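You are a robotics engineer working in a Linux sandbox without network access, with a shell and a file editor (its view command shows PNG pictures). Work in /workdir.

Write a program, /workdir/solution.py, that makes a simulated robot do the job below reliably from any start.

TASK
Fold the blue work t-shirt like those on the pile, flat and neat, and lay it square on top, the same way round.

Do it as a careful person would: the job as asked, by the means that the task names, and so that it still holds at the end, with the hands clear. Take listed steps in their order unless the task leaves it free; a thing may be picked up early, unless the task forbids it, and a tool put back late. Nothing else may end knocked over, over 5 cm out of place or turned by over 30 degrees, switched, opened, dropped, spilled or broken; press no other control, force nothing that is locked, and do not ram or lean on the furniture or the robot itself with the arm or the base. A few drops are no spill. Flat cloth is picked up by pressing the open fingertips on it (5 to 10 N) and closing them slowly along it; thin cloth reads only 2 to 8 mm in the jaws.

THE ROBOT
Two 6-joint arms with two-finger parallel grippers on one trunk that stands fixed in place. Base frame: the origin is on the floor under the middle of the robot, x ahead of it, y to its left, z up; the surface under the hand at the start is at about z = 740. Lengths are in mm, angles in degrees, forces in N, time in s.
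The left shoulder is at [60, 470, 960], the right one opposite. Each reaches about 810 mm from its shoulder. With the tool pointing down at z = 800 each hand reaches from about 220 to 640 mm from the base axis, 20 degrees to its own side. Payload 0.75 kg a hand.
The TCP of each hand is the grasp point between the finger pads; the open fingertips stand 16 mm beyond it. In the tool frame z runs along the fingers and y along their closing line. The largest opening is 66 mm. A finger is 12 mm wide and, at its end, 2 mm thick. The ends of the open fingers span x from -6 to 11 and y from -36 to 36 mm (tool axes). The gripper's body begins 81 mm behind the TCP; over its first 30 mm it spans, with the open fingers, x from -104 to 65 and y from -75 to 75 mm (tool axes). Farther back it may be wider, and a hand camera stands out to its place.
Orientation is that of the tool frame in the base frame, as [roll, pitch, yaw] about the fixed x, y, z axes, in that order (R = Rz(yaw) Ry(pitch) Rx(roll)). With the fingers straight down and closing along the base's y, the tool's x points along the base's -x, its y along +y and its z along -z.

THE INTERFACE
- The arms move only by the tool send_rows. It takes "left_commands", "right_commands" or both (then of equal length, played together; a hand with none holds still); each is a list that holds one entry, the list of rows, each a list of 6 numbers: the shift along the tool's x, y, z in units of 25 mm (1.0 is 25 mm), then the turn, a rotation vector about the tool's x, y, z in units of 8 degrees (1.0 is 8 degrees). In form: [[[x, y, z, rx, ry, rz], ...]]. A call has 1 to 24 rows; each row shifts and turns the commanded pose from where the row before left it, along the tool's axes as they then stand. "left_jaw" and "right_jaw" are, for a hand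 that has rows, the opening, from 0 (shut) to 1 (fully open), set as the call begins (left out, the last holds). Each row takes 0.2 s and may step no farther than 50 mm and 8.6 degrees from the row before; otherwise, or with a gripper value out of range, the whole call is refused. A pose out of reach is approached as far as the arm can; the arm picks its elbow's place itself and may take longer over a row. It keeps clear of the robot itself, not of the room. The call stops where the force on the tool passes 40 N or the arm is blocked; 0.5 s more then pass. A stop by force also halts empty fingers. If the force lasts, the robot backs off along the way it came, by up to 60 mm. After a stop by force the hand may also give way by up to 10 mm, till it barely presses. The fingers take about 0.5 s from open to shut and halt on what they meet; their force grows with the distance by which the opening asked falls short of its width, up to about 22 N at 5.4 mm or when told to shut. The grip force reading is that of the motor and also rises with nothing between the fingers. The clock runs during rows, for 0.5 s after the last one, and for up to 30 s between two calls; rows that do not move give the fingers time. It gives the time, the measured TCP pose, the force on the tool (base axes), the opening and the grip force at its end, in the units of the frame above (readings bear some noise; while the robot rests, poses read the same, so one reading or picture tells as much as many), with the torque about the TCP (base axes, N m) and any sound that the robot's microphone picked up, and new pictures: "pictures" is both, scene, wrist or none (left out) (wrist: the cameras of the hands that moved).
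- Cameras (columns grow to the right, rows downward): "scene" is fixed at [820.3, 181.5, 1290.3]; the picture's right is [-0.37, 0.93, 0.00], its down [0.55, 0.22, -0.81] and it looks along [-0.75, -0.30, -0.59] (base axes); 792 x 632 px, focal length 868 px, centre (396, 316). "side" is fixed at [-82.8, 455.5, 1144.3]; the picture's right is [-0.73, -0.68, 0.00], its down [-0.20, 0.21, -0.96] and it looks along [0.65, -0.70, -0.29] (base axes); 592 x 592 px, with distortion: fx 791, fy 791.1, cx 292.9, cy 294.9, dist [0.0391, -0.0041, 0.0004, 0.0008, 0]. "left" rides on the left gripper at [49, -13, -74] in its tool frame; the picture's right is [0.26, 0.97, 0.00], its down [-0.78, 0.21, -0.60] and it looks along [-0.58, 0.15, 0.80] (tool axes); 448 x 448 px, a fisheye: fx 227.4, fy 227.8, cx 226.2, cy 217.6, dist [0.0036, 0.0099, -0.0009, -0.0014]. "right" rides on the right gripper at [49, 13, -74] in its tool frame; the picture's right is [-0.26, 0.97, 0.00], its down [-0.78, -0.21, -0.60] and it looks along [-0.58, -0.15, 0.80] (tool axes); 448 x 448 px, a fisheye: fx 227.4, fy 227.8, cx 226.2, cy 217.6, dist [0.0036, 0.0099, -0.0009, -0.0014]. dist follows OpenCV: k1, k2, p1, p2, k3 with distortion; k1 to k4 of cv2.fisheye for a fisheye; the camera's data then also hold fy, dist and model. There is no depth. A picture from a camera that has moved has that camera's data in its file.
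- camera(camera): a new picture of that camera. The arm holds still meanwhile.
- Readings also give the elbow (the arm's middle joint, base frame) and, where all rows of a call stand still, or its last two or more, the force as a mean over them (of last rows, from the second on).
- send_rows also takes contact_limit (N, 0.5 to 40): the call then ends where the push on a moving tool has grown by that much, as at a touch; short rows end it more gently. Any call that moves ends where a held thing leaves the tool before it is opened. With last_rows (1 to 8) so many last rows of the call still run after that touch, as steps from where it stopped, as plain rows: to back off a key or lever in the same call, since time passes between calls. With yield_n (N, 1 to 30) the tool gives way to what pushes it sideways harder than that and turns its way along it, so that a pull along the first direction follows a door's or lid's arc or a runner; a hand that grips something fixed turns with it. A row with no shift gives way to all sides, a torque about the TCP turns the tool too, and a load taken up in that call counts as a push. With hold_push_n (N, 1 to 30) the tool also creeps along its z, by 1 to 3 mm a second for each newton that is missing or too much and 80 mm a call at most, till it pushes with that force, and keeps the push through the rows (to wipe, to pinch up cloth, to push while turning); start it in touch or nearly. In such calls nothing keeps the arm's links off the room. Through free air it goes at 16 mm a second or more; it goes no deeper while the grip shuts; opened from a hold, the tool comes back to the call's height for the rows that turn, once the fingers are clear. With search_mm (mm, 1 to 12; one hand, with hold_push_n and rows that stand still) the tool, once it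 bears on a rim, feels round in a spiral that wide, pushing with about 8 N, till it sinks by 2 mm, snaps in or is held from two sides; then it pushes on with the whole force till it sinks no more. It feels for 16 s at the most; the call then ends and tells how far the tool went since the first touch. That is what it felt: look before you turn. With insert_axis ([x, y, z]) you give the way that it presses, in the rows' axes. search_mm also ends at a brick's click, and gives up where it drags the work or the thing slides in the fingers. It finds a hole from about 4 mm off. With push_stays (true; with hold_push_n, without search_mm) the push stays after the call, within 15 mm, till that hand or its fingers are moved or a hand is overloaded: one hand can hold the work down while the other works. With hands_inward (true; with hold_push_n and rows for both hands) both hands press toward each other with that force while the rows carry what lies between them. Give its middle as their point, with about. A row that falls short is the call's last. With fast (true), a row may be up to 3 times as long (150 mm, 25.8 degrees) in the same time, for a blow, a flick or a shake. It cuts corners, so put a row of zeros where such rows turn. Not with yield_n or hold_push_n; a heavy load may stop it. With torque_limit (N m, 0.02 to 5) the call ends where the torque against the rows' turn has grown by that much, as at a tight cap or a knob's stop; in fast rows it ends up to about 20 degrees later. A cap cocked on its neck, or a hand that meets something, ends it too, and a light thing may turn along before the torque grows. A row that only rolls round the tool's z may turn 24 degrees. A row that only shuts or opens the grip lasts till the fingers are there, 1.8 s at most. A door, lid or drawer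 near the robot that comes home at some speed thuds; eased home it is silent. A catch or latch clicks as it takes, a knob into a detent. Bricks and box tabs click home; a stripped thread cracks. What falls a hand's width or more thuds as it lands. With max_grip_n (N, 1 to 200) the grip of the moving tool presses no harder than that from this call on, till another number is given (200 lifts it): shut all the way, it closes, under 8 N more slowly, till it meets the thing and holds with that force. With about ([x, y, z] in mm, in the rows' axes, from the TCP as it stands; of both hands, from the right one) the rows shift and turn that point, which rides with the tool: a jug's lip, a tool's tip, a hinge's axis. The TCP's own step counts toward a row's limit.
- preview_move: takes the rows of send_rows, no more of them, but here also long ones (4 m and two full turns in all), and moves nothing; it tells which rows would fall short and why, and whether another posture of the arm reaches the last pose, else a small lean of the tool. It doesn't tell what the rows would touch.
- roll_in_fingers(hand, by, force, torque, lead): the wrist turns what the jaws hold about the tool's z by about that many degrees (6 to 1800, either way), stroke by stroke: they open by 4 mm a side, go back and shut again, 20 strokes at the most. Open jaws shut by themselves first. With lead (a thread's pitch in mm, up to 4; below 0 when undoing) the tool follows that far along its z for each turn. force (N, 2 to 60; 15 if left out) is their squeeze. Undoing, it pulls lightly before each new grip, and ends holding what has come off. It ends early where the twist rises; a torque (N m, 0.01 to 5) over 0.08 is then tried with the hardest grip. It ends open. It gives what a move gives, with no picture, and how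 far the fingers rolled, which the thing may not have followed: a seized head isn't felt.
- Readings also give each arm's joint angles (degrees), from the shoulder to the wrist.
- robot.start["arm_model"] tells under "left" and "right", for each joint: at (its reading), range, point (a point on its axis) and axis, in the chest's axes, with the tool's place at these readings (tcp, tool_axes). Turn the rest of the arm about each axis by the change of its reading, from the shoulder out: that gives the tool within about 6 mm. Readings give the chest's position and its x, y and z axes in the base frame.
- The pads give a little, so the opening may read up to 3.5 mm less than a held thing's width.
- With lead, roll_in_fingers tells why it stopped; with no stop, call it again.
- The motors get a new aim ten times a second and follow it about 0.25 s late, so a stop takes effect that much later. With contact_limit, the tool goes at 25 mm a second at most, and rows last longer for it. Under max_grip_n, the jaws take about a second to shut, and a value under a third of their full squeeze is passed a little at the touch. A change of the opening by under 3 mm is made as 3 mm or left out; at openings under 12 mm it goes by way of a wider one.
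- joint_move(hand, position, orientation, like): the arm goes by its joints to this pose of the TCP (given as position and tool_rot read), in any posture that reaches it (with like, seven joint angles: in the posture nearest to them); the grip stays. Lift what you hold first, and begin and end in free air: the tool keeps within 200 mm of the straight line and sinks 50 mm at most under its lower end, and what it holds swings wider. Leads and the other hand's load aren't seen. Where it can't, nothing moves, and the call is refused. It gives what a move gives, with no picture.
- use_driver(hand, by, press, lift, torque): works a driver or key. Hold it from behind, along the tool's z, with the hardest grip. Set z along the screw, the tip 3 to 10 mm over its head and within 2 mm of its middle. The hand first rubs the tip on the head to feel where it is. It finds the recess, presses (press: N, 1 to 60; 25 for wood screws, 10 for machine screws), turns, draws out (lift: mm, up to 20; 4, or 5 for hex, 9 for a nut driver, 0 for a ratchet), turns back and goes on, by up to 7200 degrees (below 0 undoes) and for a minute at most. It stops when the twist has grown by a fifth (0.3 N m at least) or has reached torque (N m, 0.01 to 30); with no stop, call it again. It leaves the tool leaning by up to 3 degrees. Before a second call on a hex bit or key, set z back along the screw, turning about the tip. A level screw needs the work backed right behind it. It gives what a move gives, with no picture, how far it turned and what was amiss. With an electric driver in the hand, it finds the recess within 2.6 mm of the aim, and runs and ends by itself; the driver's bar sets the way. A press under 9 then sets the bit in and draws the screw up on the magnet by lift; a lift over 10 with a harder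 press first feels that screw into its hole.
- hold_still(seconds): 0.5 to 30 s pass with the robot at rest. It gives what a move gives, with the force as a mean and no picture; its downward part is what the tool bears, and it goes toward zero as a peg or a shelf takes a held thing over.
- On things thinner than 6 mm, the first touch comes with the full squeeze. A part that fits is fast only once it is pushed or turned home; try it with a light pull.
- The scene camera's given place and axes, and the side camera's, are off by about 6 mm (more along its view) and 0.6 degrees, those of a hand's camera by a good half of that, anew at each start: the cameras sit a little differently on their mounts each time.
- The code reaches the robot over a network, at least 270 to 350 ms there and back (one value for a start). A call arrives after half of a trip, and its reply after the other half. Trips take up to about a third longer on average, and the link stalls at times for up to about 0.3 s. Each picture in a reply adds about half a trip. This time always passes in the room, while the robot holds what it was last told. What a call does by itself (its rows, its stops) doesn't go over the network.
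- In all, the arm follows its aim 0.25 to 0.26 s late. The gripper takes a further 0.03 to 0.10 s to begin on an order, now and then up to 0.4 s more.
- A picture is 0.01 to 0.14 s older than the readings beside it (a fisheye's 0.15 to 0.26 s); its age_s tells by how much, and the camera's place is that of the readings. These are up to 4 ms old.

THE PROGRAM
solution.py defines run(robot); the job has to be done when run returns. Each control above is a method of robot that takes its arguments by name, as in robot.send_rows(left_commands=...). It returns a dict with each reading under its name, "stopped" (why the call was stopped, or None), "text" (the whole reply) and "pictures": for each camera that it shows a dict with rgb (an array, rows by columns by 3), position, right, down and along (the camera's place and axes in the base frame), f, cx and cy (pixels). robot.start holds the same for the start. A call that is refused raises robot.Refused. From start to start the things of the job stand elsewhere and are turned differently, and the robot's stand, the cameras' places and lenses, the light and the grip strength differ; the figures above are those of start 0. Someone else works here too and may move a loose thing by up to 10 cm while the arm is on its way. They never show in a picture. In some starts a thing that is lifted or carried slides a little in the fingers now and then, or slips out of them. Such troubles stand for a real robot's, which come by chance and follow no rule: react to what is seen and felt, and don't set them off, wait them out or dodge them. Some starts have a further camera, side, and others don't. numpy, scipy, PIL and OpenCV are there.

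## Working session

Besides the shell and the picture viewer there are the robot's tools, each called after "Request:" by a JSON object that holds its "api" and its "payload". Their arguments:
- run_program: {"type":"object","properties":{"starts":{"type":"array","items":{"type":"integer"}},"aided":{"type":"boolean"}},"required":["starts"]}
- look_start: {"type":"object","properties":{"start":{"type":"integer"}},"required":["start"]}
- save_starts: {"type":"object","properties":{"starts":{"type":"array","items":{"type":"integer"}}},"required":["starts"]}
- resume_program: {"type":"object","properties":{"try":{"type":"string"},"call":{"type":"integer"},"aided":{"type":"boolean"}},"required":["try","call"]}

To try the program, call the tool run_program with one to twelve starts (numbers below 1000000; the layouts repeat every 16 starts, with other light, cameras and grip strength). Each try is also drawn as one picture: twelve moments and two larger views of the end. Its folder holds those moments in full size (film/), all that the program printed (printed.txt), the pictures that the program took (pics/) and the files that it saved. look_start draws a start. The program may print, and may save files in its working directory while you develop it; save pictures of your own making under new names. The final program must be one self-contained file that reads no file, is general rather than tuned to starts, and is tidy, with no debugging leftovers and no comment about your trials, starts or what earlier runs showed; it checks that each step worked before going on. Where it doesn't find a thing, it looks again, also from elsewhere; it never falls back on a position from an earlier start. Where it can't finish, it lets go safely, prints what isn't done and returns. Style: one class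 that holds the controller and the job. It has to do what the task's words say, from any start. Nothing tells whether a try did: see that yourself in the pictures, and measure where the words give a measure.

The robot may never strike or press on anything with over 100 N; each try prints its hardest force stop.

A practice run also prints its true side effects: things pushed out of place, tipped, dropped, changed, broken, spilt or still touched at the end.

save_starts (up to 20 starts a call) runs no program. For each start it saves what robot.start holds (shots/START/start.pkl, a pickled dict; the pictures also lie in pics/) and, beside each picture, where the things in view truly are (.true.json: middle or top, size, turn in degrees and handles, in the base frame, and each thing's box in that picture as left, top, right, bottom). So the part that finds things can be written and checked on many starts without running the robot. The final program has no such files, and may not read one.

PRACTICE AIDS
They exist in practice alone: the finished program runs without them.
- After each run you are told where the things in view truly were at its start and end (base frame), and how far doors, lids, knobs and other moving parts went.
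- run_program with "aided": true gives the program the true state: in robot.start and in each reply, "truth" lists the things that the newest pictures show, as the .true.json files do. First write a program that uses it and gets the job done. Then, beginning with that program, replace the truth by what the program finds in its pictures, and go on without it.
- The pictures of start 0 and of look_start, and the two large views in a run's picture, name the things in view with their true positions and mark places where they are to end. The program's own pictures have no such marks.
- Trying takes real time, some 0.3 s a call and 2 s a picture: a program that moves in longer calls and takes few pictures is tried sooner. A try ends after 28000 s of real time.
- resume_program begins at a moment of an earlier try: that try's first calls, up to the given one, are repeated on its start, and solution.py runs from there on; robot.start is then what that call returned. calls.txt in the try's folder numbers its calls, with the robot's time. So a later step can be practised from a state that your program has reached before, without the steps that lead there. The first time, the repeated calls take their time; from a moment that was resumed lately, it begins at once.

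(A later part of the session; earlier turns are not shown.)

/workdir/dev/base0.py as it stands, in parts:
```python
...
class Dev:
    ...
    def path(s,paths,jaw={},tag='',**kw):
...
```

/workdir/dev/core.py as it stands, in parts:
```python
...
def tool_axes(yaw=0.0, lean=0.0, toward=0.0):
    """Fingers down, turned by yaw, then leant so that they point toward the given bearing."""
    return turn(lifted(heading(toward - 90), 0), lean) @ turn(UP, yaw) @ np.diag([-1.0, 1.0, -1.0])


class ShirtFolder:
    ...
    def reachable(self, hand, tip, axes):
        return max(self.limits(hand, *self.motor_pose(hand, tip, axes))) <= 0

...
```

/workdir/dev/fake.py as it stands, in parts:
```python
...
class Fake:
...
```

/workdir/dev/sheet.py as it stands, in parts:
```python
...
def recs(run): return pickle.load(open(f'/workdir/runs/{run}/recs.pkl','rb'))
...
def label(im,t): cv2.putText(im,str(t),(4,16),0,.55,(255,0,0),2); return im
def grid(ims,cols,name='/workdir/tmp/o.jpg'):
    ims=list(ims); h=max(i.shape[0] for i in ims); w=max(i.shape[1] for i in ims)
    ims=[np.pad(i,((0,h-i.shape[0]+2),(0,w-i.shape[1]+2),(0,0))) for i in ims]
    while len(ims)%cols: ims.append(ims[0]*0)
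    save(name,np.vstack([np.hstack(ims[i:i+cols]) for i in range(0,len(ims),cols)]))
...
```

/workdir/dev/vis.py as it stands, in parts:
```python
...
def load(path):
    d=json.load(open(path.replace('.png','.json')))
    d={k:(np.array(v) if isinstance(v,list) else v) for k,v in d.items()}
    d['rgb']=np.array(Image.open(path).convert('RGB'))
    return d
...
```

View /workdir/tmp/a.jpg

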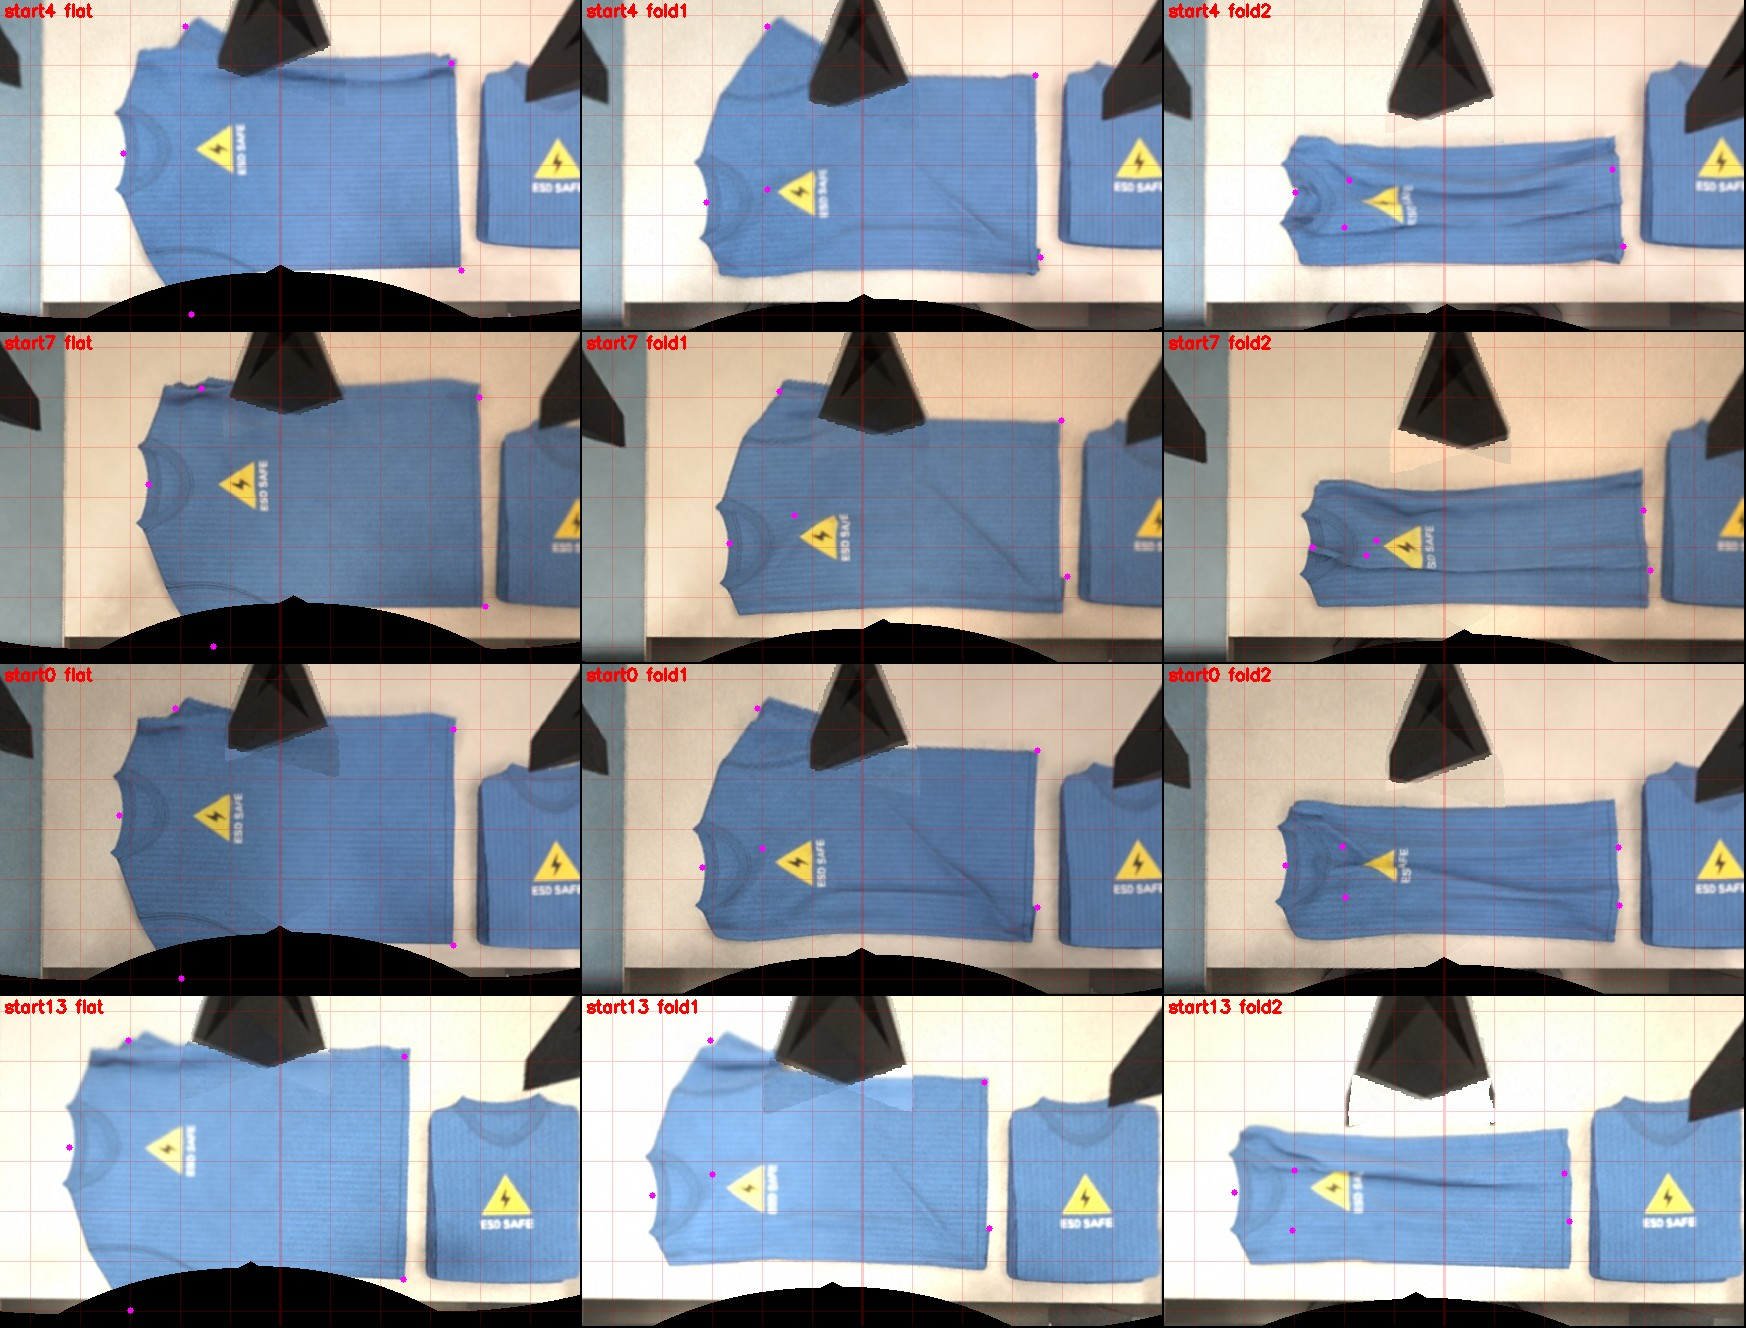

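View /workdir/tmp/o.jpg

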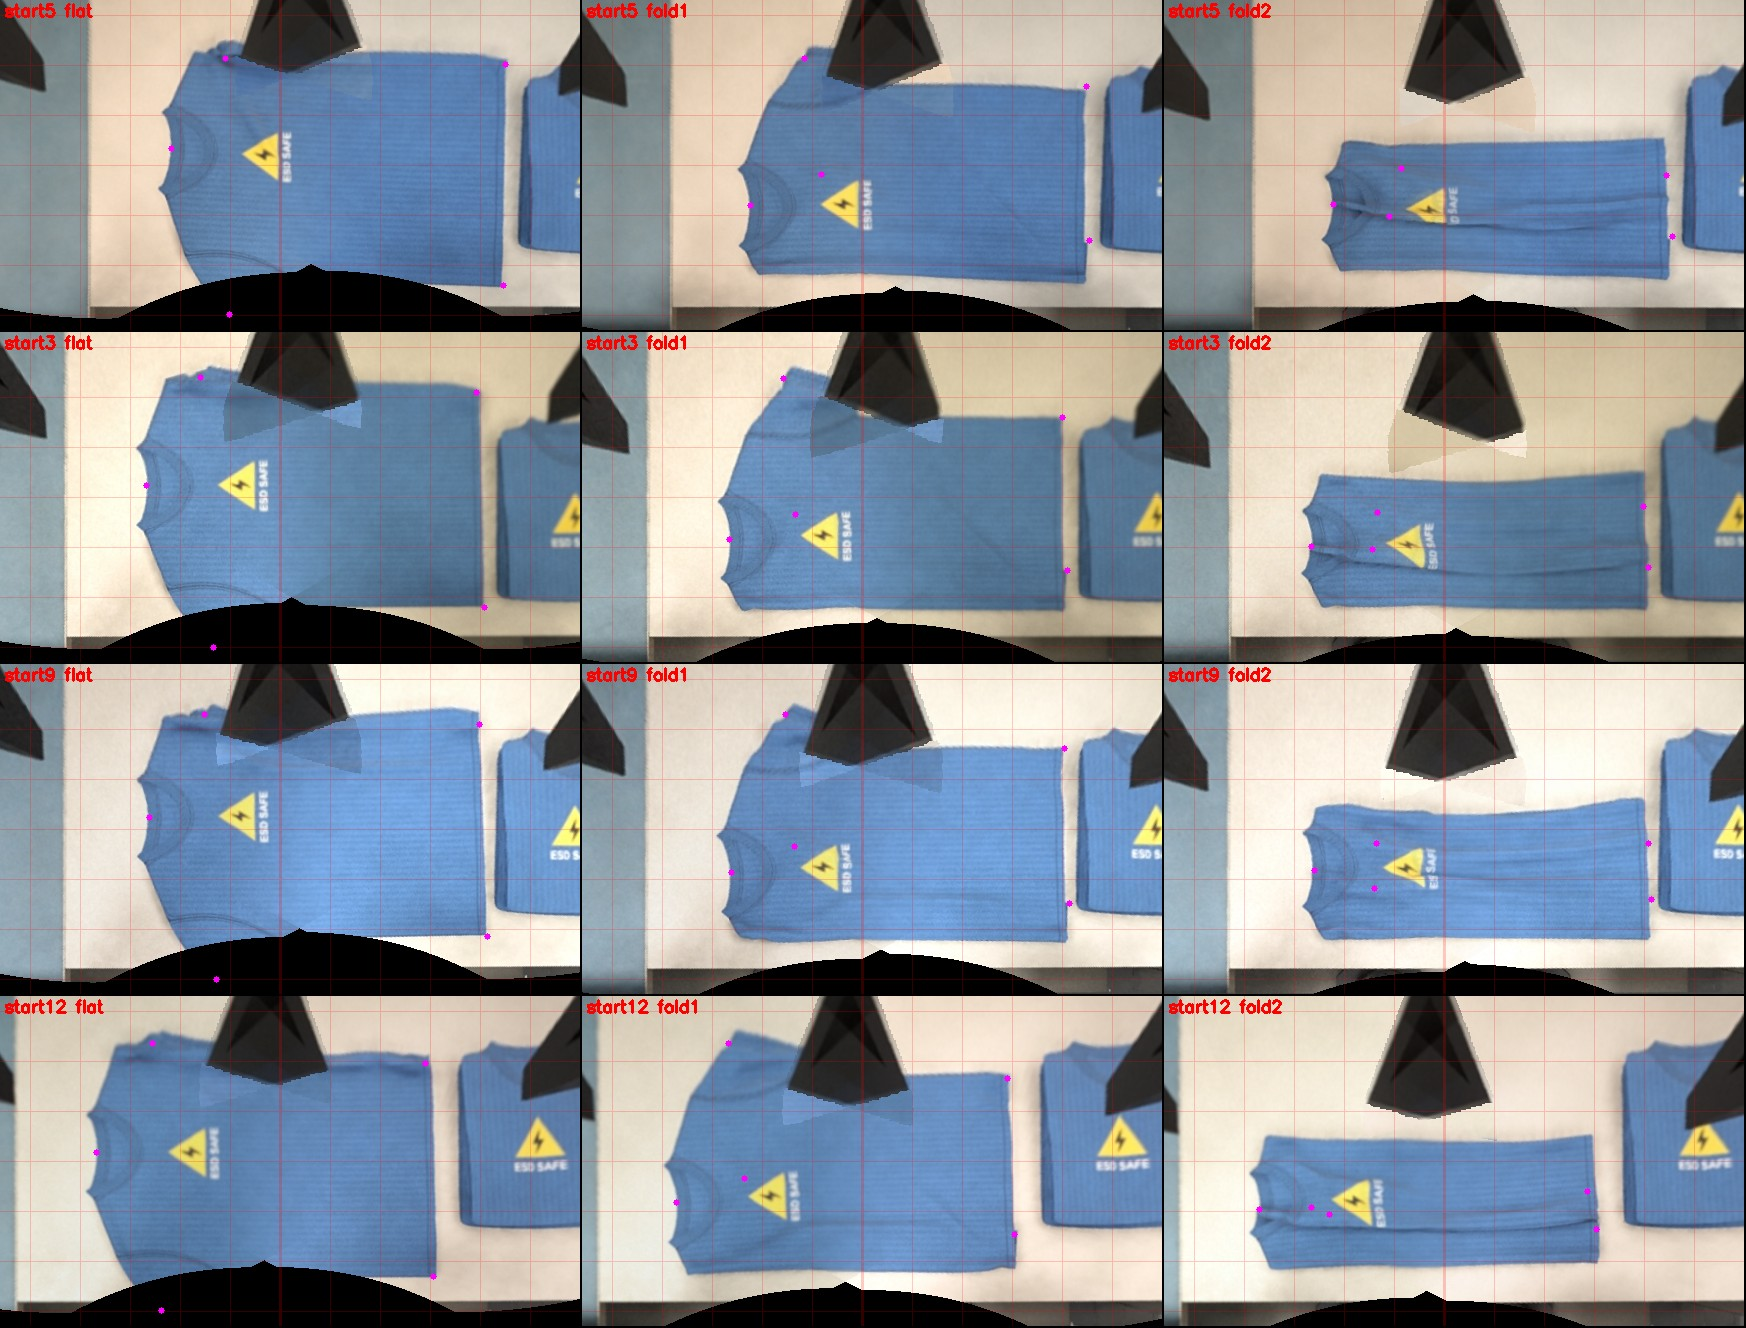

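```bash
cd /workdir && python3 -c "
import sys; sys.path.insert(0,'dev')
from sheet import *
out=[]
for r in ['007_start4','007_start7','007_start9']:
  for t,V,T in recs(r):
    if t.startswith('snap') and V[0][0]=='scene': out.append(label(cv2.resize(V[0][1]['rgb'],None,fx=.62,fy=.62),r[4:]+t))
grid(out,4)
"; grep -v TEXT runs/007_start9/log.txt | cut -c1-210
```

```text
survey   t=2.0 l tip=[ 379.2  200.5 1090.5] err=[-0.8  0.5  0.5] rot=[-0.3 -0.1  0.4] F=[-6.3  5.2 -5. ] w=66.0 g=0.1 q=[ 19.  56.   6. 111.  39.] 
survey   t=2.0 r tip=[ 380.6 -259.5 1083.5] err=[ 0.6  0.5 -6.5] rot=[-0.9  0.6  0.2] F=[ 0.2 -0.2 -3. ] w=66.0 g=0.2 q=[ 12.  68.   4. 108.  32.] 
survey   t=5.0 l tip=[497.9 168.7 985.9] err=[-2.1 -1.3  5.9] rot=[-0.7  0.1  0.3] F=[ 0.7 -0.6  2.7] w=66.0 g=0.0 q=[30. 58. -5. 84. -8.] 
survey   t=5.0 r tip=[ 499.6 -228.3  984.6] err=[-0.4  1.7  4.6] rot=[ 0.3 -0.5 -0.4] F=[-0.5 -0.1  3.2] w=66.0 g=0.0 q=[ 23.  71.  -5.  78. -13.] 
survey   t=7.7 l tip=[379.7 218.2 913.4] err=[-0.3 -1.8 -6.6] rot=[0.1 0.7 0.2] F=[ 6.7 -6.4 -0.8] w=66.0 g=0.0 q=[ 14.  97.   0.  70. -37.] 
survey   t=7.7 r tip=[ 382.7 -280.1  915.2] err=[ 2.7 -0.1 -4.8] rot=[-0.4  0.1 -0.3] F=[6.6 3.8 0. ] w=66.0 g=0.1 q=[  8. 105.  -0.  67. -44.] 
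survey   t=11.8 l tip=[556.9 198.  920.8] err=[-3.1 -2.   0.8] rot=[-0.5  0.1 -0.3] F=[-9.   5.9 -1.9] w=66.0 g=0.0 q=[35. 62. -8. 69. 43.] 
survey   t=11.8 r tip=[ 558.  -260.2  921.2] err=[-2.  -0.2  1.2] rot=[-0.1 -0.1  0.1] F=[-8.5 -3.7 -1.7] w=66.0 g=0.0 q=[29. 73. -7. 64. 37.] 
cal (8945, np.float64(0.6409653932631176)) {'left': array([-0.6, -0.5,  0.1,  2.1, -0.7, -4.1]), 'right': array([-0.1,  0.4, -0.3, -0.2,  0.1,  2.4])} 1.004375091
TRUTH cal {'centre': [438.0, -44.0, 744.0], 'corners': [[238.0, -414.0, 742.0], [611.0, -403.0, 754.0], [620.0, 218.0, 745.0], [212.0, 177.0, 738.0]], 'top_z': 781.0, 'own_corners': [[238.0, -414.0, 742.0], [60
variant {'opening': 1, 'depth': 8, 'grip': None, 'shift': True, 'tilt': 40}
hover    t=17.3 l tip=[589.6 172.9 771.9] err=[-0.4 -3.1  5.9] rot=[-0.5 -0.2  0. ] F=[ 1.  -1.   2.2] w=66.0 g=0.0 q=[ 62.  42.  16.  71. -73.] 
hover    t=17.3 r tip=[ 572.3 -370.2  769.7] err=[2.3 1.8 5.7] rot=[ 0.3 -0.3 -0. ] F=[ 0.4 -0.2  3.2] w=66.0 g=0.1 q=[ 45.  73.   0.  61. -81.] 
down     t=18.8 l tip=[591.5 172.9 749.1] err=[ 1.  -6.2 13. ] rot=[-0.9 -0.5  0.3] F=[-2.1  0.4  9.8] w=66.0 g=0.1 q=[ 64.  43.  16.  68. -74.] 
down     t=18.8 r tip=[ 570.7 -370.7  740.8] err=[3.  3.1 6.8] rot=[ 0.3 -0.5 -0. ] F=[-1.5  0.1  6.7] w=66.0 g=0.0 q=[ 48.  74.   0.  58. -81.] 
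shut     t=22.3 l tip=[593.2 171.8 748.6] err=[ 2.8 -7.4 12.8] rot=[-1.3 -0.8 -0. ] F=[ 4.9 -2.3 10.7] w=3.5 g=18.6 q=[ 64.  42.  17.  68. -74.] 
shut     t=22.3 r tip=[ 571.3 -370.2  740.8] err=[3.6 3.6 7.1] rot=[ 0.5 -0.6  0.3] F=[-5.1 -0.8  5.9] w=4.8 g=24.0 q=[ 48.  74.   1.  57. -82.] 
pull     t=24.6 l tip=[698.7 171.1 771. ] err=[-6.3 -4.9 -1. ] rot=[-13.  -26.8  -1.8] F=[-12.    3.6   3. ] w=3.5 g=17.8 q=[ 66.  40.  27.  42. -93.] 
pull     t=24.6 r tip=[ 682.1 -369.3  772.8] err=[-2.9  2.7  0.8] rot=[  2.  -12.2   0.2] F=[-13.5  -1.8   1.8] w=4.8 g=23.6 q=[ 61.  42.   0.  64. -83.] 
open     t=26.3 l tip=[701.6 171.  772.6] err=[-3.4 -5.   0.4] rot=[-13.6 -27.6  -1.8] F=[-5.7  1.4  1.5] w=39.5 g=0.0 q=[ 67.  40.  28.  42. -94.] 
open     t=26.3 r tip=[ 684.2 -370.1  773.5] err=[-0.8  1.9  1.3] rot=[  2.2 -12.5   0.3] F=[-7.6 -1.9  1.4] w=39.8 g=0.1 q=[ 61.  41.   0.  64. -84.] 
up       t=28.4 l tip=[699.1 174.1 822.2] err=[ -5.9  -1.9 -20. ] rot=[-13.2 -27.2  -1.8] F=[14.2 -5.  -4.1] w=39.5 g=0.1 q=[ 61.  41.  26.  46. -91.] 
up       t=28.4 r tip=[ 682.3 -370.3  826.5] err=[ -2.7   1.7 -15.7] rot=[  2.4 -13.3   0.4] F=[ 9.1  2.2 -2.5] w=39.8 g=0.1 q=[ 56.  42.   0.  69. -84.] 
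view     t=33.1 l tip=[ 403.9  232.5 1142.6] err=[ 3.9 -1.1 -7.4] rot=[ 0.2  1.  -0.1] F=[ 2.9 -1.9 -0.9] w=66.0 g=0.0 q=[ 13.  54.  -2. 108.  31.] 
view     t=33.1 r tip=[ 401.3 -284.7 1143.7] err=[ 1.3  1.7 -6.3] rot=[-0.4  0.7 -0.1] F=[ 2.9  1.1 -0.7] w=65.8 g=0.1 q=[  5.  65.  -4. 104.  27.] 
TRUTH flat {'centre': [512.0, -45.0, 744.0], 'corners': [[285.0, -414.0, 742.0], [724.0, -398.0, 756.0], [714.0, 230.0, 762.0], [207.0, 151.0, 731.0]], 'top_z': 781.0, 'own_corners': [[285.0, -414.0, 742.0], [7
hover    t=37.2 l tip=[383.5 212.7 769.4] err=[ 3.3 -3.7  5.4] rot=[-0.9 -0.4 -0.1] F=[ 0.7 -0.7  2.2] w=66.0 g=0.1 q=[ 29. 105.   3.  46. -56.] 
hover    t=37.2 r tip=[ 385.8 -378.9  769.6] err=[3.1 2.2 5.6] rot=[ 0.4 -0.7 -0.3] F=[1.  0.3 3.3] w=65.8 g=0.0 q=[ 19. 124.   0.  36. -77.] 
down     t=38.7 l tip=[382.2 214.8 746.4] err=[ 5.4 -5.3 12.4] rot=[-0.8 -0.6 -0.2] F=[ 1.7  0.  19.3] w=66.0 g=0.1 q=[ 32. 106.   2.  42. -56.] 
down     t=38.7 r tip=[ 384.9 -380.5  741.3] err=[5.3 2.8 7.3] rot=[ 0.4 -1.  -0.1] F=[-1.2  0.5 15.7] w=66.0 g=0.5 q=[ 23. 125.   0.  31. -77.] 
shut     t=40.6 l tip=[388.5 210.9 746.2] err=[ 0.6 -9.2 12.2] rot=[-1.2 -0.7 -0.5] F=[-5.2  2.1 18.3] w=44.0 g=1.3 q=[ 33. 105.   3.  42. -57.] 
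shut     t=40.6 r tip=[ 393.  -379.3  741.1] err=[2.4 3.9 7.1] rot=[ 0.4 -0.6  0.2] F=[-7.1 -1.  14.7] w=42.5 g=0.9 q=[ 24. 123.   0.  32. -78.] 
shut     t=41.9 l tip=[398.8 209.2 746.1] err=[ -0.1 -10.9  12.1] rot=[-1.2 -0.6 -0.5] F=[-7.9  1.8 15.5] w=22.0 g=1.2 q=[ 34. 102.   3.  44. -57.] 
shut     t=41.9 r tip=[ 404.  -378.6  741. ] err=[2.4 4.7 7. ] rot=[ 0.5 -0.7  0.1] F=[-6.9 -1.4 15.8] w=20.5 g=0.4 q=[ 25. 120.   1.  34. -78.] 
shut     t=43.3 l tip=[409.9 208.7 746. ] err=[  0.  -11.4  12. ] rot=[-1.4 -1.1 -0.6] F=[-7.7  1.9 16.3] w=6.2 g=6.9 q=[ 35. 100.   3.  44. -58.] 
shut     t=43.3 r tip=[ 416.5 -378.4  741. ] err=[3.8 4.8 7. ] rot=[ 0.4 -1.   0.2] F=[-4.1 -0.3 16. ] w=3.5 g=26.1 q=[ 27. 118.   0.  35. -78.] 
shut     t=44.4 l tip=[410.1 208.7 746.1] err=[  0.2 -11.4  12.1] rot=[-1.4 -1.1 -0.6] F=[-7.1  2.6 16.8] w=6.2 g=7.2 q=[ 35. 100.   3.  44. -58.] 
shut     t=44.4 r tip=[ 416.9 -378.5  741. ] err=[4.3 4.8 7. ] rot=[ 0.5 -1.1  0.3] F=[-6.3 -0.2 14.1] w=3.5 g=25.8 q=[ 27. 118.   0.  34. -78.] 
lift     t=47.2 l tip=[510.3 215.8 954. ] err=[ -3.4  -0.6 -13. ] rot=[ 0.4  1.6 -0. ] F=[ 0.8 -1.3 -4.9] w=5.5 g=4.7 q=[ 22.  79. -10.  65. -56.] 
lift     t=47.2 r tip=[ 512.4 -380.1  957.5] err=[-3.9  1.  -9.5] rot=[-0.   1.5  0.2] F=[ 3.1  1.  -2.5] w=3.5 g=26.3 q=[  9.  97.  -5.  56. -77.] 
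TRUTH lift1 {'centre': [572.0, -45.0, 827.0], 'corners': [[508.0, -416.0, 906.0], [726.0, -396.0, 742.0], [701.0, 217.0, 755.0], [527.0, 275.0, 926.0]], 'top_z': 986.0, 'own_corners': [[515.0, -417.0, 894.0], [
lay      t=51.8 l tip=[306.5 212.9 772. ] err=[0. 0. 0.] rot=[0. 0. 0.] F=[ 1.5 -1.8  3. ] w=5.5 g=5.1 q=[ 22. 133. -74.  37.  40.] 
lay      t=51.8 r tip=[ 298.9 -378.7  763.3] err=[0. 0. 0.] rot=[0. 0. 0.] F=[1.4 1.5 1.5] w=3.5 g=26.5 q=[  9. 150. -53.  20. -11.] 
TRUTH laid1 {'centre': [460.0, -44.0, 746.0], 'corners': [[662.0, -405.0, 742.0], [751.0, 137.0, 742.0], [299.0, 251.0, 769.0], [294.0, -411.0, 777.0]], 'top_z': 794.0, 'own_corners': [[349.0, -416.0, 742.0], [
open     t=54.4 l tip=[306.3 214.7 771.8] err=[-0.2  1.8 -0.4] rot=[ 0.4 -0.   0.3] F=[2.2 0.1 2.2] w=19.5 g=0.0 q=[ 22. 133. -73.  37.  40.] 
open     t=54.4 r tip=[ 295.9 -379.2  761.8] err=[-3.  -0.5 -1.7] rot=[-0.5  0.5  0.5] F=[ 0.4 -0.4  1.3] w=19.5 g=0.1 q=[  9. 150. -52.  20. -11.] 
up       t=55.5 l tip=[306.1 215.1 771.7] err=[0. 0. 0.] rot=[0. 0. 0.] F=[ 2.2 -0.9  0.3] w=19.5 g=0.0 q=[ 22. 133. -73.  37.  40.] 
up       t=55.5 r tip=[ 283.7 -380.2  764.7] err=[0. 0. 0.] rot=[0. 0. 0.] F=[ 3.5  1.9 -3.5] w=19.5 g=0.0 q=[  7. 152. -51.  21. -11.] 
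view     t=59.4 l tip=[ 359.8  229.6 1144.9] err=[-0.2 -4.  -5.1] rot=[ 0.8  0.4 -1. ] F=[-5.1  4.5 -5.6] w=65.8 g=0.0 q=[  5.  64.  -4. 106.  35.] 
view     t=59.4 r tip=[ 354.3 -288.1 1151.2] err=[-5.7 -1.7  1.2] rot=[-0.3 -0.1 -0.1] F=[-4.7 -2.8 -5.9] w=66.0 g=0.0 q=[ -4.  74.  -5. 103.  31.] 
TRUTH fold1 {'centre': [459.0, -44.0, 745.0], 'corners': [[271.0, -407.0, 749.0], [662.0, -405.0, 742.0], [751.0, 137.0, 742.0], [283.0, 237.0, 763.0]], 'top_z': 773.0, 'own_corners': [[351.0, -414.0, 742.0], [
hover    t=63.5 l tip=[552.4 216.4 760.9] err=[-4.1 -2.3 -3.1] rot=[ 0.6  0.8 -0.4] F=[ 1.7 -0.6  2.3] w=65.8 g=0.0 q=[ 55.  56.   2.  70. -66.] 
hover    t=63.5 r tip=[ 561.6 -380.3  766.3] err=[-2.1 -1.   2.3] rot=[ 0.2 -0.  -0.1] F=[0.2 0.4 1.6] w=66.0 g=0.1 q=[ 44.  77.   0.  59. -83.] 
down     t=64.9 l tip=[559.7 213.7 746.7] err=[-1.  -7.4 12.7] rot=[ 0.1 -0.2 -0.8] F=[-9.   3.5 20.5] w=66.0 g=1.0 q=[ 57.  55.   2.  69. -67.] 
down     t=64.9 r tip=[ 562.8 -380.1  740.6] err=[-3.  -1.7  6.6] rot=[ 0.2 -0.1 -0.2] F=[-7.4 -1.6  9.8] w=66.0 g=0.0 q=[ 47.  77.   0.  56. -83.] 
shut     t=66.7 l tip=[556.1 213.3 747.3] err=[ 6.4 -7.8 13.3] rot=[-0.6 -1.2 -0.4] F=[ 8.5 -4.1 14.7] w=42.2 g=0.1 q=[ 56.  59.   2.  66. -66.] 
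shut     t=66.7 r tip=[ 558.5 -380.1  741. ] err=[ 3.7 -1.7  7. ] rot=[ 0.4 -1.2 -0.2] F=[8.3 1.1 8.4] w=44.2 g=0.0 q=[ 45.  80.   0.  54. -82.] 
shut     t=68.6 l tip=[545.2 215.3 747. ] err=[ 6.5 -5.7 13. ] rot=[-0.4 -1.3 -0.7] F=[ 6.2 -3.3 14.9] w=22.0 g=0.0 q=[ 53.  63.   2.  63. -66.] 
shut     t=68.6 r tip=[ 548.3 -379.6  740.9] err=[ 4.5 -1.3  6.9] rot=[ 0.4 -1.  -0.2] F=[8.1 0.9 7.3] w=21.0 g=0.1 q=[ 44.  83.   0.  52. -82.] 
shut     t=69.9 l tip=[537.1 216.4 746.9] err=[ 9.4 -4.7 12.9] rot=[-0.6 -1.8 -0.7] F=[ 9.6 -3.9 14. ] w=5.5 g=5.1 q=[ 51.  67.   2.  61. -66.] 
shut     t=69.9 r tip=[ 538.  -379.3  740.7] err=[ 5.2 -0.9  6.7] rot=[ 0.4 -1.3 -0.4] F=[8.3 1.5 8.5] w=4.0 g=26.1 q=[ 42.  86.   0.  50. -82.] 
shut     t=71.0 l tip=[536.8 216.5 746.9] err=[ 9.1 -4.6 12.9] rot=[-0.6 -1.8 -0.7] F=[ 9.1 -4.7 14.5] w=5.5 g=4.7 q=[ 51.  67.   2.  61. -66.] 
shut     t=71.0 r tip=[ 537.9 -379.2  740.8] err=[ 5.1 -0.9  6.8] rot=[ 0.3 -1.3 -0.5] F=[5.4 1.4 7.6] w=4.0 g=26.1 q=[ 42.  86.   0.  50. -82.] 
lift     t=74.0 l tip=[335.4 217.  949.2] err=[-1.1 -1.7 -7.8] rot=[ 1.   0.9 -0.4] F=[ 5.1 -5.7 -0.5] w=5.0 g=3.9 q=[  7. 100.   2.  76. -51.] 
lift     t=74.0 r tip=[ 343.4 -378.6  956.5] err=[-0.3  0.7 -0.5] rot=[ 0.1  0.  -0.3] F=[5.4 1.5 0. ] w=4.0 g=26.2 q=[ -9. 117.   0.  72. -75.] 
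TRUTH lift2 {'centre': [340.0, -46.0, 821.0], 'corners': [[276.0, -409.0, 743.0], [359.0, -415.0, 742.0], [331.0, 281.0, 760.0], [322.0, 278.0, 913.0]], 'top_z': 982.0, 'own_corners': [[359.0, -415.0, 742.0], [
lay      t=78.5 l tip=[519.1 215.1 755.4] err=[-7.4 -3.7 -4.6] rot=[-0.9 -1.9 -0.9] F=[-10.4   4.6   2.8] w=5.0 g=3.8 q=[ 64.  41.  10.  92. -70.] 
lay      t=78.5 r tip=[ 528.2 -378.7  761.6] err=[-5.5  0.6  1.6] rot=[ 0.   0.  -0.1] F=[-10.2  -1.1   0.9] w=4.0 g=26.2 q=[ 53.  61.   4.  85. -84.] 
TRUTH laid2 {'centre': [410.0, -46.0, 749.0], 'corners': [[277.0, -409.0, 744.0], [539.0, -401.0, 770.0], [527.0, 249.0, 757.0], [284.0, 239.0, 758.0]], 'top_z': 787.0, 'own_corners': [[359.0, -414.0, 742.0], [
open     t=81.3 l tip=[521.2 214.8 754.9] err=[-5.3 -3.9 -5.3] rot=[-1.  -2.1 -0.8] F=[-3.8  2.   2. ] w=20.0 g=0.1 q=[ 65.  40.  10.  92. -70.] 
open     t=81.3 r tip=[ 530.6 -380.   761.8] err=[-3.1 -0.6  1.6] rot=[ 0.3  0.  -0.1] F=[-9.7 -1.1  2. ] w=20.0 g=0.1 q=[ 54.  60.   4.  86. -84.] 
up       t=83.4 l tip=[559.2 215.5 808.4] err=[ -7.4  -3.2 -21.8] rot=[ -5.4 -11.1  -1.7] F=[16.4 -6.8 -3. ] w=20.0 g=0.1 q=[ 59.  40.  10.  89. -73.] 
up       t=83.4 r tip=[ 567.4 -380.8  817.3] err=[ -6.3  -1.5 -12.9] rot=[ 0.6 -2.3 -0.3] F=[16.5  2.7 -1.5] w=20.0 g=0.0 q=[ 57.  43.   4.  98. -84.] 
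view     t=87.5 l tip=[ 340.6  226.1 1141. ] err=[ 0.6 -7.5 -9. ] rot=[ 1.5  1.5 -0.9] F=[ 0.2 -1.1 -3.9] w=66.0 g=0.0 q=[  4.  67.  -4. 106.  37.] 
view     t=87.5 r tip=[ 337.1 -286.5 1145.8] err=[-2.9 -0.1 -4.2] rot=[-0.4  0.6 -0.1] F=[ 0.   0.8 -3.1] w=66.0 g=0.0 q=[ -6.  78.  -4. 103.  33.] 
TRUTH fold2 {'centre': [411.0, -46.0, 748.0], 'corners': [[277.0, -409.0, 745.0], [561.0, -397.0, 745.0], [535.0, 253.0, 758.0], [284.0, 239.0, 758.0]], 'top_z': 772.0, 'own_corners': [[359.0, -414.0, 742.0], [
STATE {'t': 87.5, 'joint_error': {'left': [-0.646, -0.502, 0.147, 2.113, -0.719, -4.061], 'right': [-0.076, 0.352, -0.342, -0.233, 0.092, 2.383]}, 'mount_error': {'left': [-0.202, -2.74, -4.789, 0.063, -0.086, 
```

View /workdir/tmp/o.jpg

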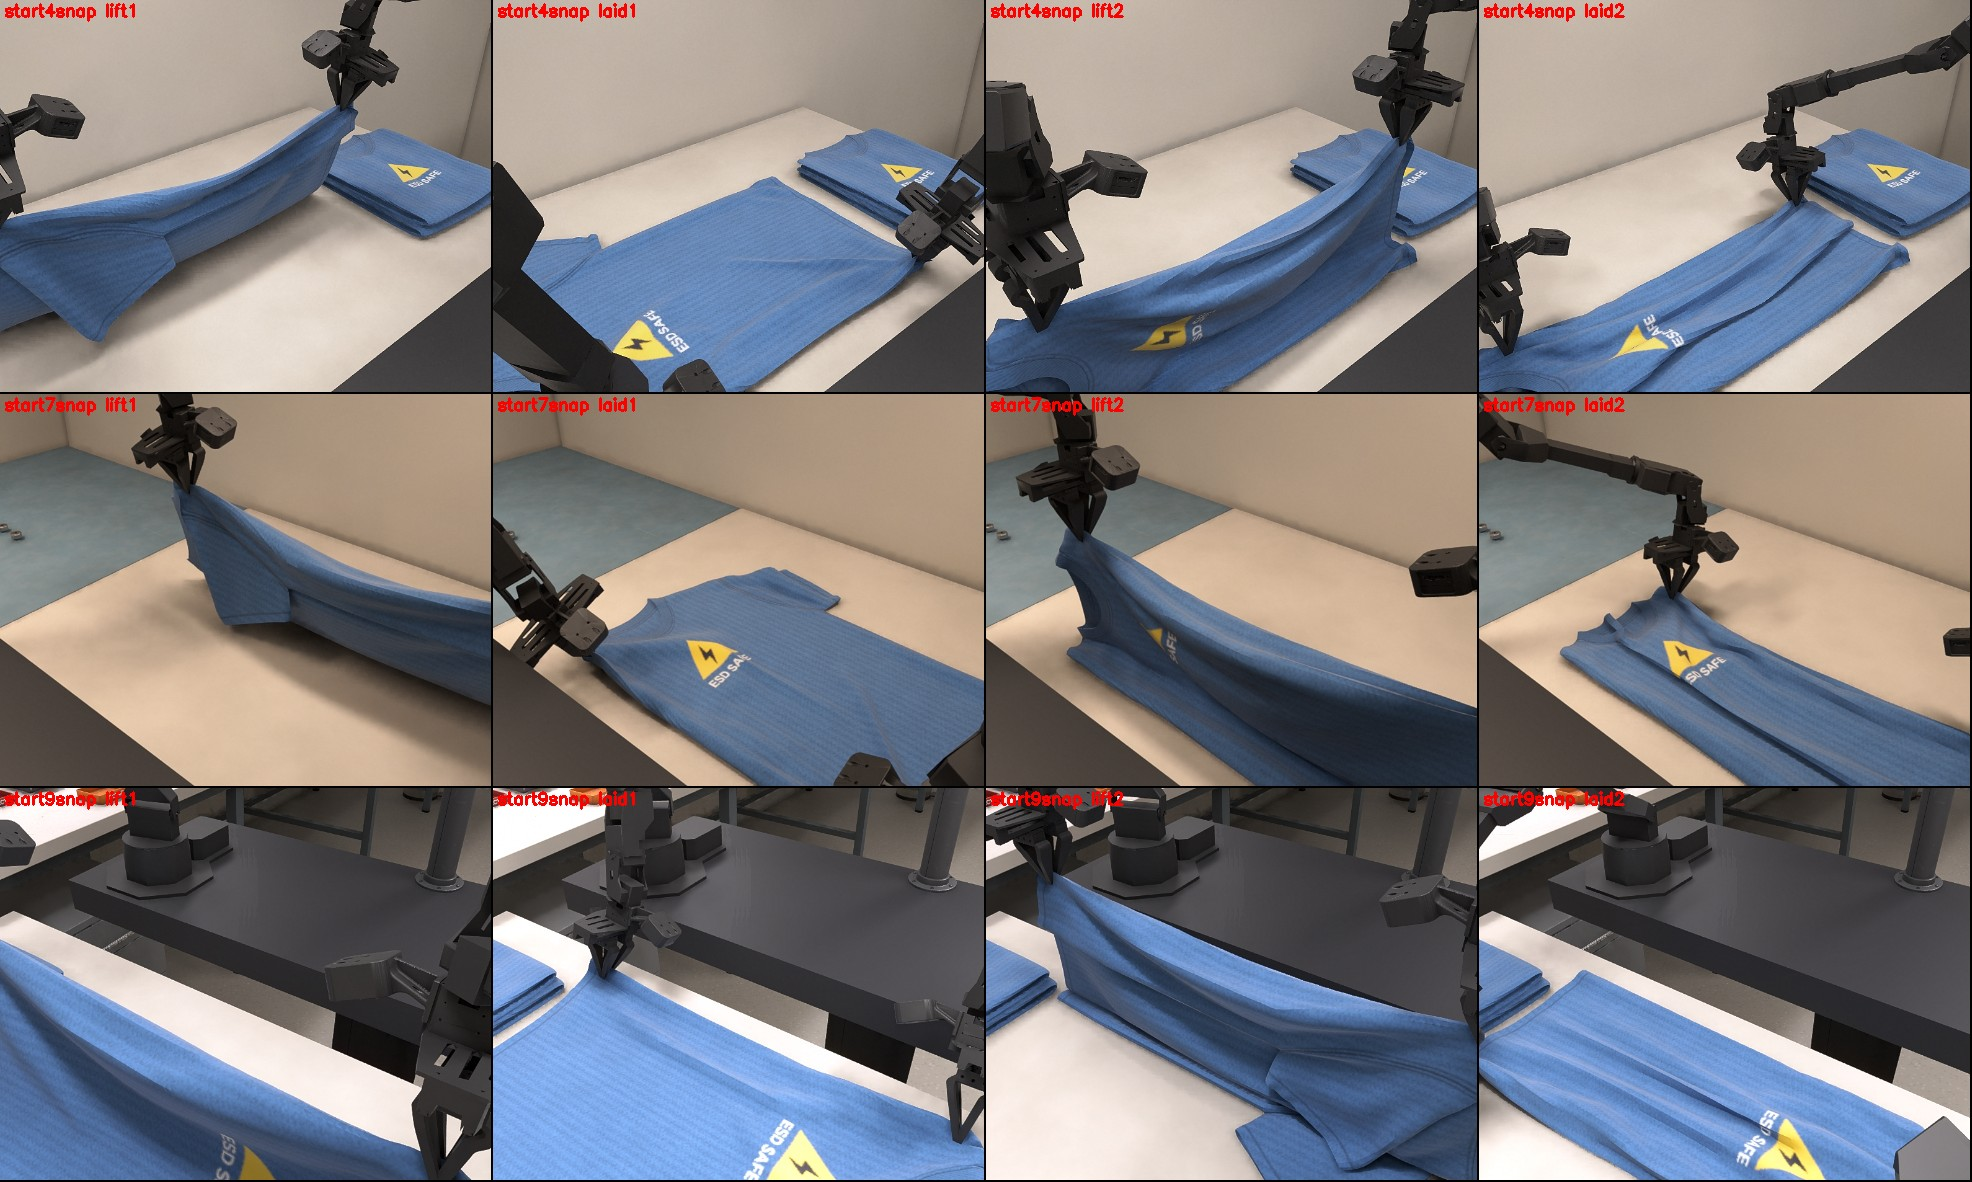

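```bash
cd /workdir && cat > tmp/r.py <<'E'
import sys,pickle; sys.path.insert(0,'dev')
exec(open('dev/core.py').read())
from fake import Fake
f=Fake(4); s=ShirtFolder(f)
for j in f.start['arm_model']['right'].get('joints',[]): print(j)
print(f.start['arm_model']['right'].keys())
for z in (742,760,790,850,950,1050,1090,1120):
    row=[]
    for lean in (0,15,30,45,60,75,85):
        ok=[r for r in range(150,820,4) if s.reachable('right',np.array([60+r,-470,z]),tool_axes(0,lean,0))]
        row.append((ok[0],ok[-1]) if ok else None)
    print(z,row)
import json
for n in range(16):
    T=[]
    for c in ('right','scene','left','side'):
        try: T+=json.load(open(f'shots/{n}/pics/000_{c}.true.json'))['things']
        except Exception: pass
    p=[t for t in T if 'folded' in t['name'] and t['centre'][2]>760]
    w=[t for t in T if 'work' in t['name']]
    print(n,w[0]['centre'],p[0] if p else None)
E
python3 tmp/r.py; grep TEXT runs/007_start9/log.txt | cut -c1-500
```

```text
dict_keys(['at', 'range', 'point', 'axis', 'slides', 'tcp', 'tool_axes'])
742 [(154, 582), (354, 638), (546, 690), (694, 722), None, None, None]
760 [(150, 582), (322, 638), (530, 690), (686, 730), None, None, None]
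790 [(150, 578), (150, 638), (498, 690), (674, 734), None, (150, 150), None]
850 [(150, 570), (150, 630), (150, 686), (154, 734), (150, 770), (150, 178), (150, 174)]
950 [(150, 546), (150, 602), (150, 662), (154, 718), (186, 762), (150, 150), (150, 206)]
1050 [(150, 494), (150, 554), (150, 618), (154, 682), (186, 734), (210, 774), None]
1090 [(150, 470), (150, 530), (150, 594), (154, 662), (186, 718), (210, 762), (218, 226)]
1120 [(150, 446), (150, 506), (150, 574), (154, 642), (186, 702), (210, 750), (218, 242)]
0 [438.0, 6.0, 744.0] None
1 [438.0, -94.0, 744.0] None
2 [438.0, 6.0, 744.0] {'name': 'folded blue t-shirt', 'centre': [450.0, -526.0, 769.0], 'size': [286.0, 372.0, 20.0], 'yaw': -87.0, 'tilt': 0, 'foot_top_z': [760.0, 779.0], 'box': [-8, 82, 167, 283]}
3 [438.0, -44.0, 744.0] {'name': 'folded blue t-shirt', 'centre': [476.0, -575.0, 769.0], 'size': [286.0, 372.0, 20.0], 'yaw': -88.0, 'tilt': 0, 'foot_top_z': [760.0, 779.0], 'box': [3, 132, 165, 301]}
4 [438.0, 6.0, 744.0] {'name': 'folded blue t-shirt', 'centre': [513.0, -540.0, 769.0], 'size': [286.0, 372.0, 20.0], 'yaw': -90.0, 'tilt': 0, 'foot_top_z': [760.0, 779.0], 'box': [-7, 122, 170, 315]}
5 [438.0, -94.0, 744.0] {'name': 'folded blue t-shirt', 'centre': [516.0, -625.0, 769.0], 'size': [286.0, 372.0, 20.0], 'yaw': -90.0, 'tilt': 0, 'foot_top_z': [760.0, 779.0], 'box': [2, 71, 184, 269]}
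6 [438.0, -94.0, 744.0] {'name': 'folded blue t-shirt', 'centre': [456.0, -632.0, 769.0], 'size': [286.0, 372.0, 20.0], 'yaw': -91.0, 'tilt': 0, 'foot_top_z': [760.0, 779.0], 'box': [15, 60, 204, 264]}
7 [438.0, -44.0, 744.0] None
8 [438.0, 56.0, 744.0] {'name': 'folded blue t-shirt', 'centre': [461.0, -492.0, 769.0], 'size': [286.0, 372.0, 20.0], 'yaw': -90.0, 'tilt': 0, 'foot_top_z': [760.0, 779.0], 'box': [-9, 99, 139, 285]}
9 [438.0, -44.0, 744.0] {'name': 'folded blue t-shirt', 'centre': [511.0, -576.0, 769.0], 'size': [286.0, 372.0, 20.0], 'yaw': -89.0, 'tilt': 0, 'foot_top_z': [760.0, 779.0], 'box': [-1, 76, 189, 288]}
10 [438.0, 56.0, 744.0] {'name': 'folded blue t-shirt', 'centre': [433.0, -478.0, 769.0], 'size': [286.0, 372.0, 20.0], 'yaw': -89.0, 'tilt': 0, 'foot_top_z': [760.0, 779.0], 'box': [-2, 118, 137, 277]}
11 [438.0, -44.0, 744.0] {'name': 'folded blue t-shirt', 'centre': [476.0, -583.0, 769.0], 'size': [286.0, 372.0, 20.0], 'yaw': -85.0, 'tilt': 0, 'foot_top_z': [760.0, 779.0], 'box': [3, 92, 173, 294]}
12 [438.0, 56.0, 744.0] {'name': 'folded blue t-shirt', 'centre': [551.0, -494.0, 769.0], 'size': [286.0, 372.0, 20.0], 'yaw': -88.0, 'tilt': 0, 'foot_top_z': [760.0, 779.0], 'box': [14, 148, 183, 303]}
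13 [438.0, 106.0, 744.0] None
14 [438.0, -44.0, 744.0] {'name': 'folded blue t-shirt', 'centre': [444.0, -588.0, 769.0], 'size': [286.0, 372.0, 20.0], 'yaw': -86.0, 'tilt': 0, 'foot_top_z': [760.0, 779.0], 'box': [-16, 39, 157, 252]}
15 [438.0, 6.0, 744.0] None
   TEXT left hand out of reach, approached as far as the arm can: row 13 (row 13: the arm would meet the robot's body; short by 13.0 mm and 0.0 degrees)
   TEXT left hand out of reach, approached as far as the arm can: row 1 (row 1: the arm would meet the robot's body; short by 13.0 mm and 0.0 degrees)<string>:67: RuntimeWarning: invalid value encountered in sqrt
```

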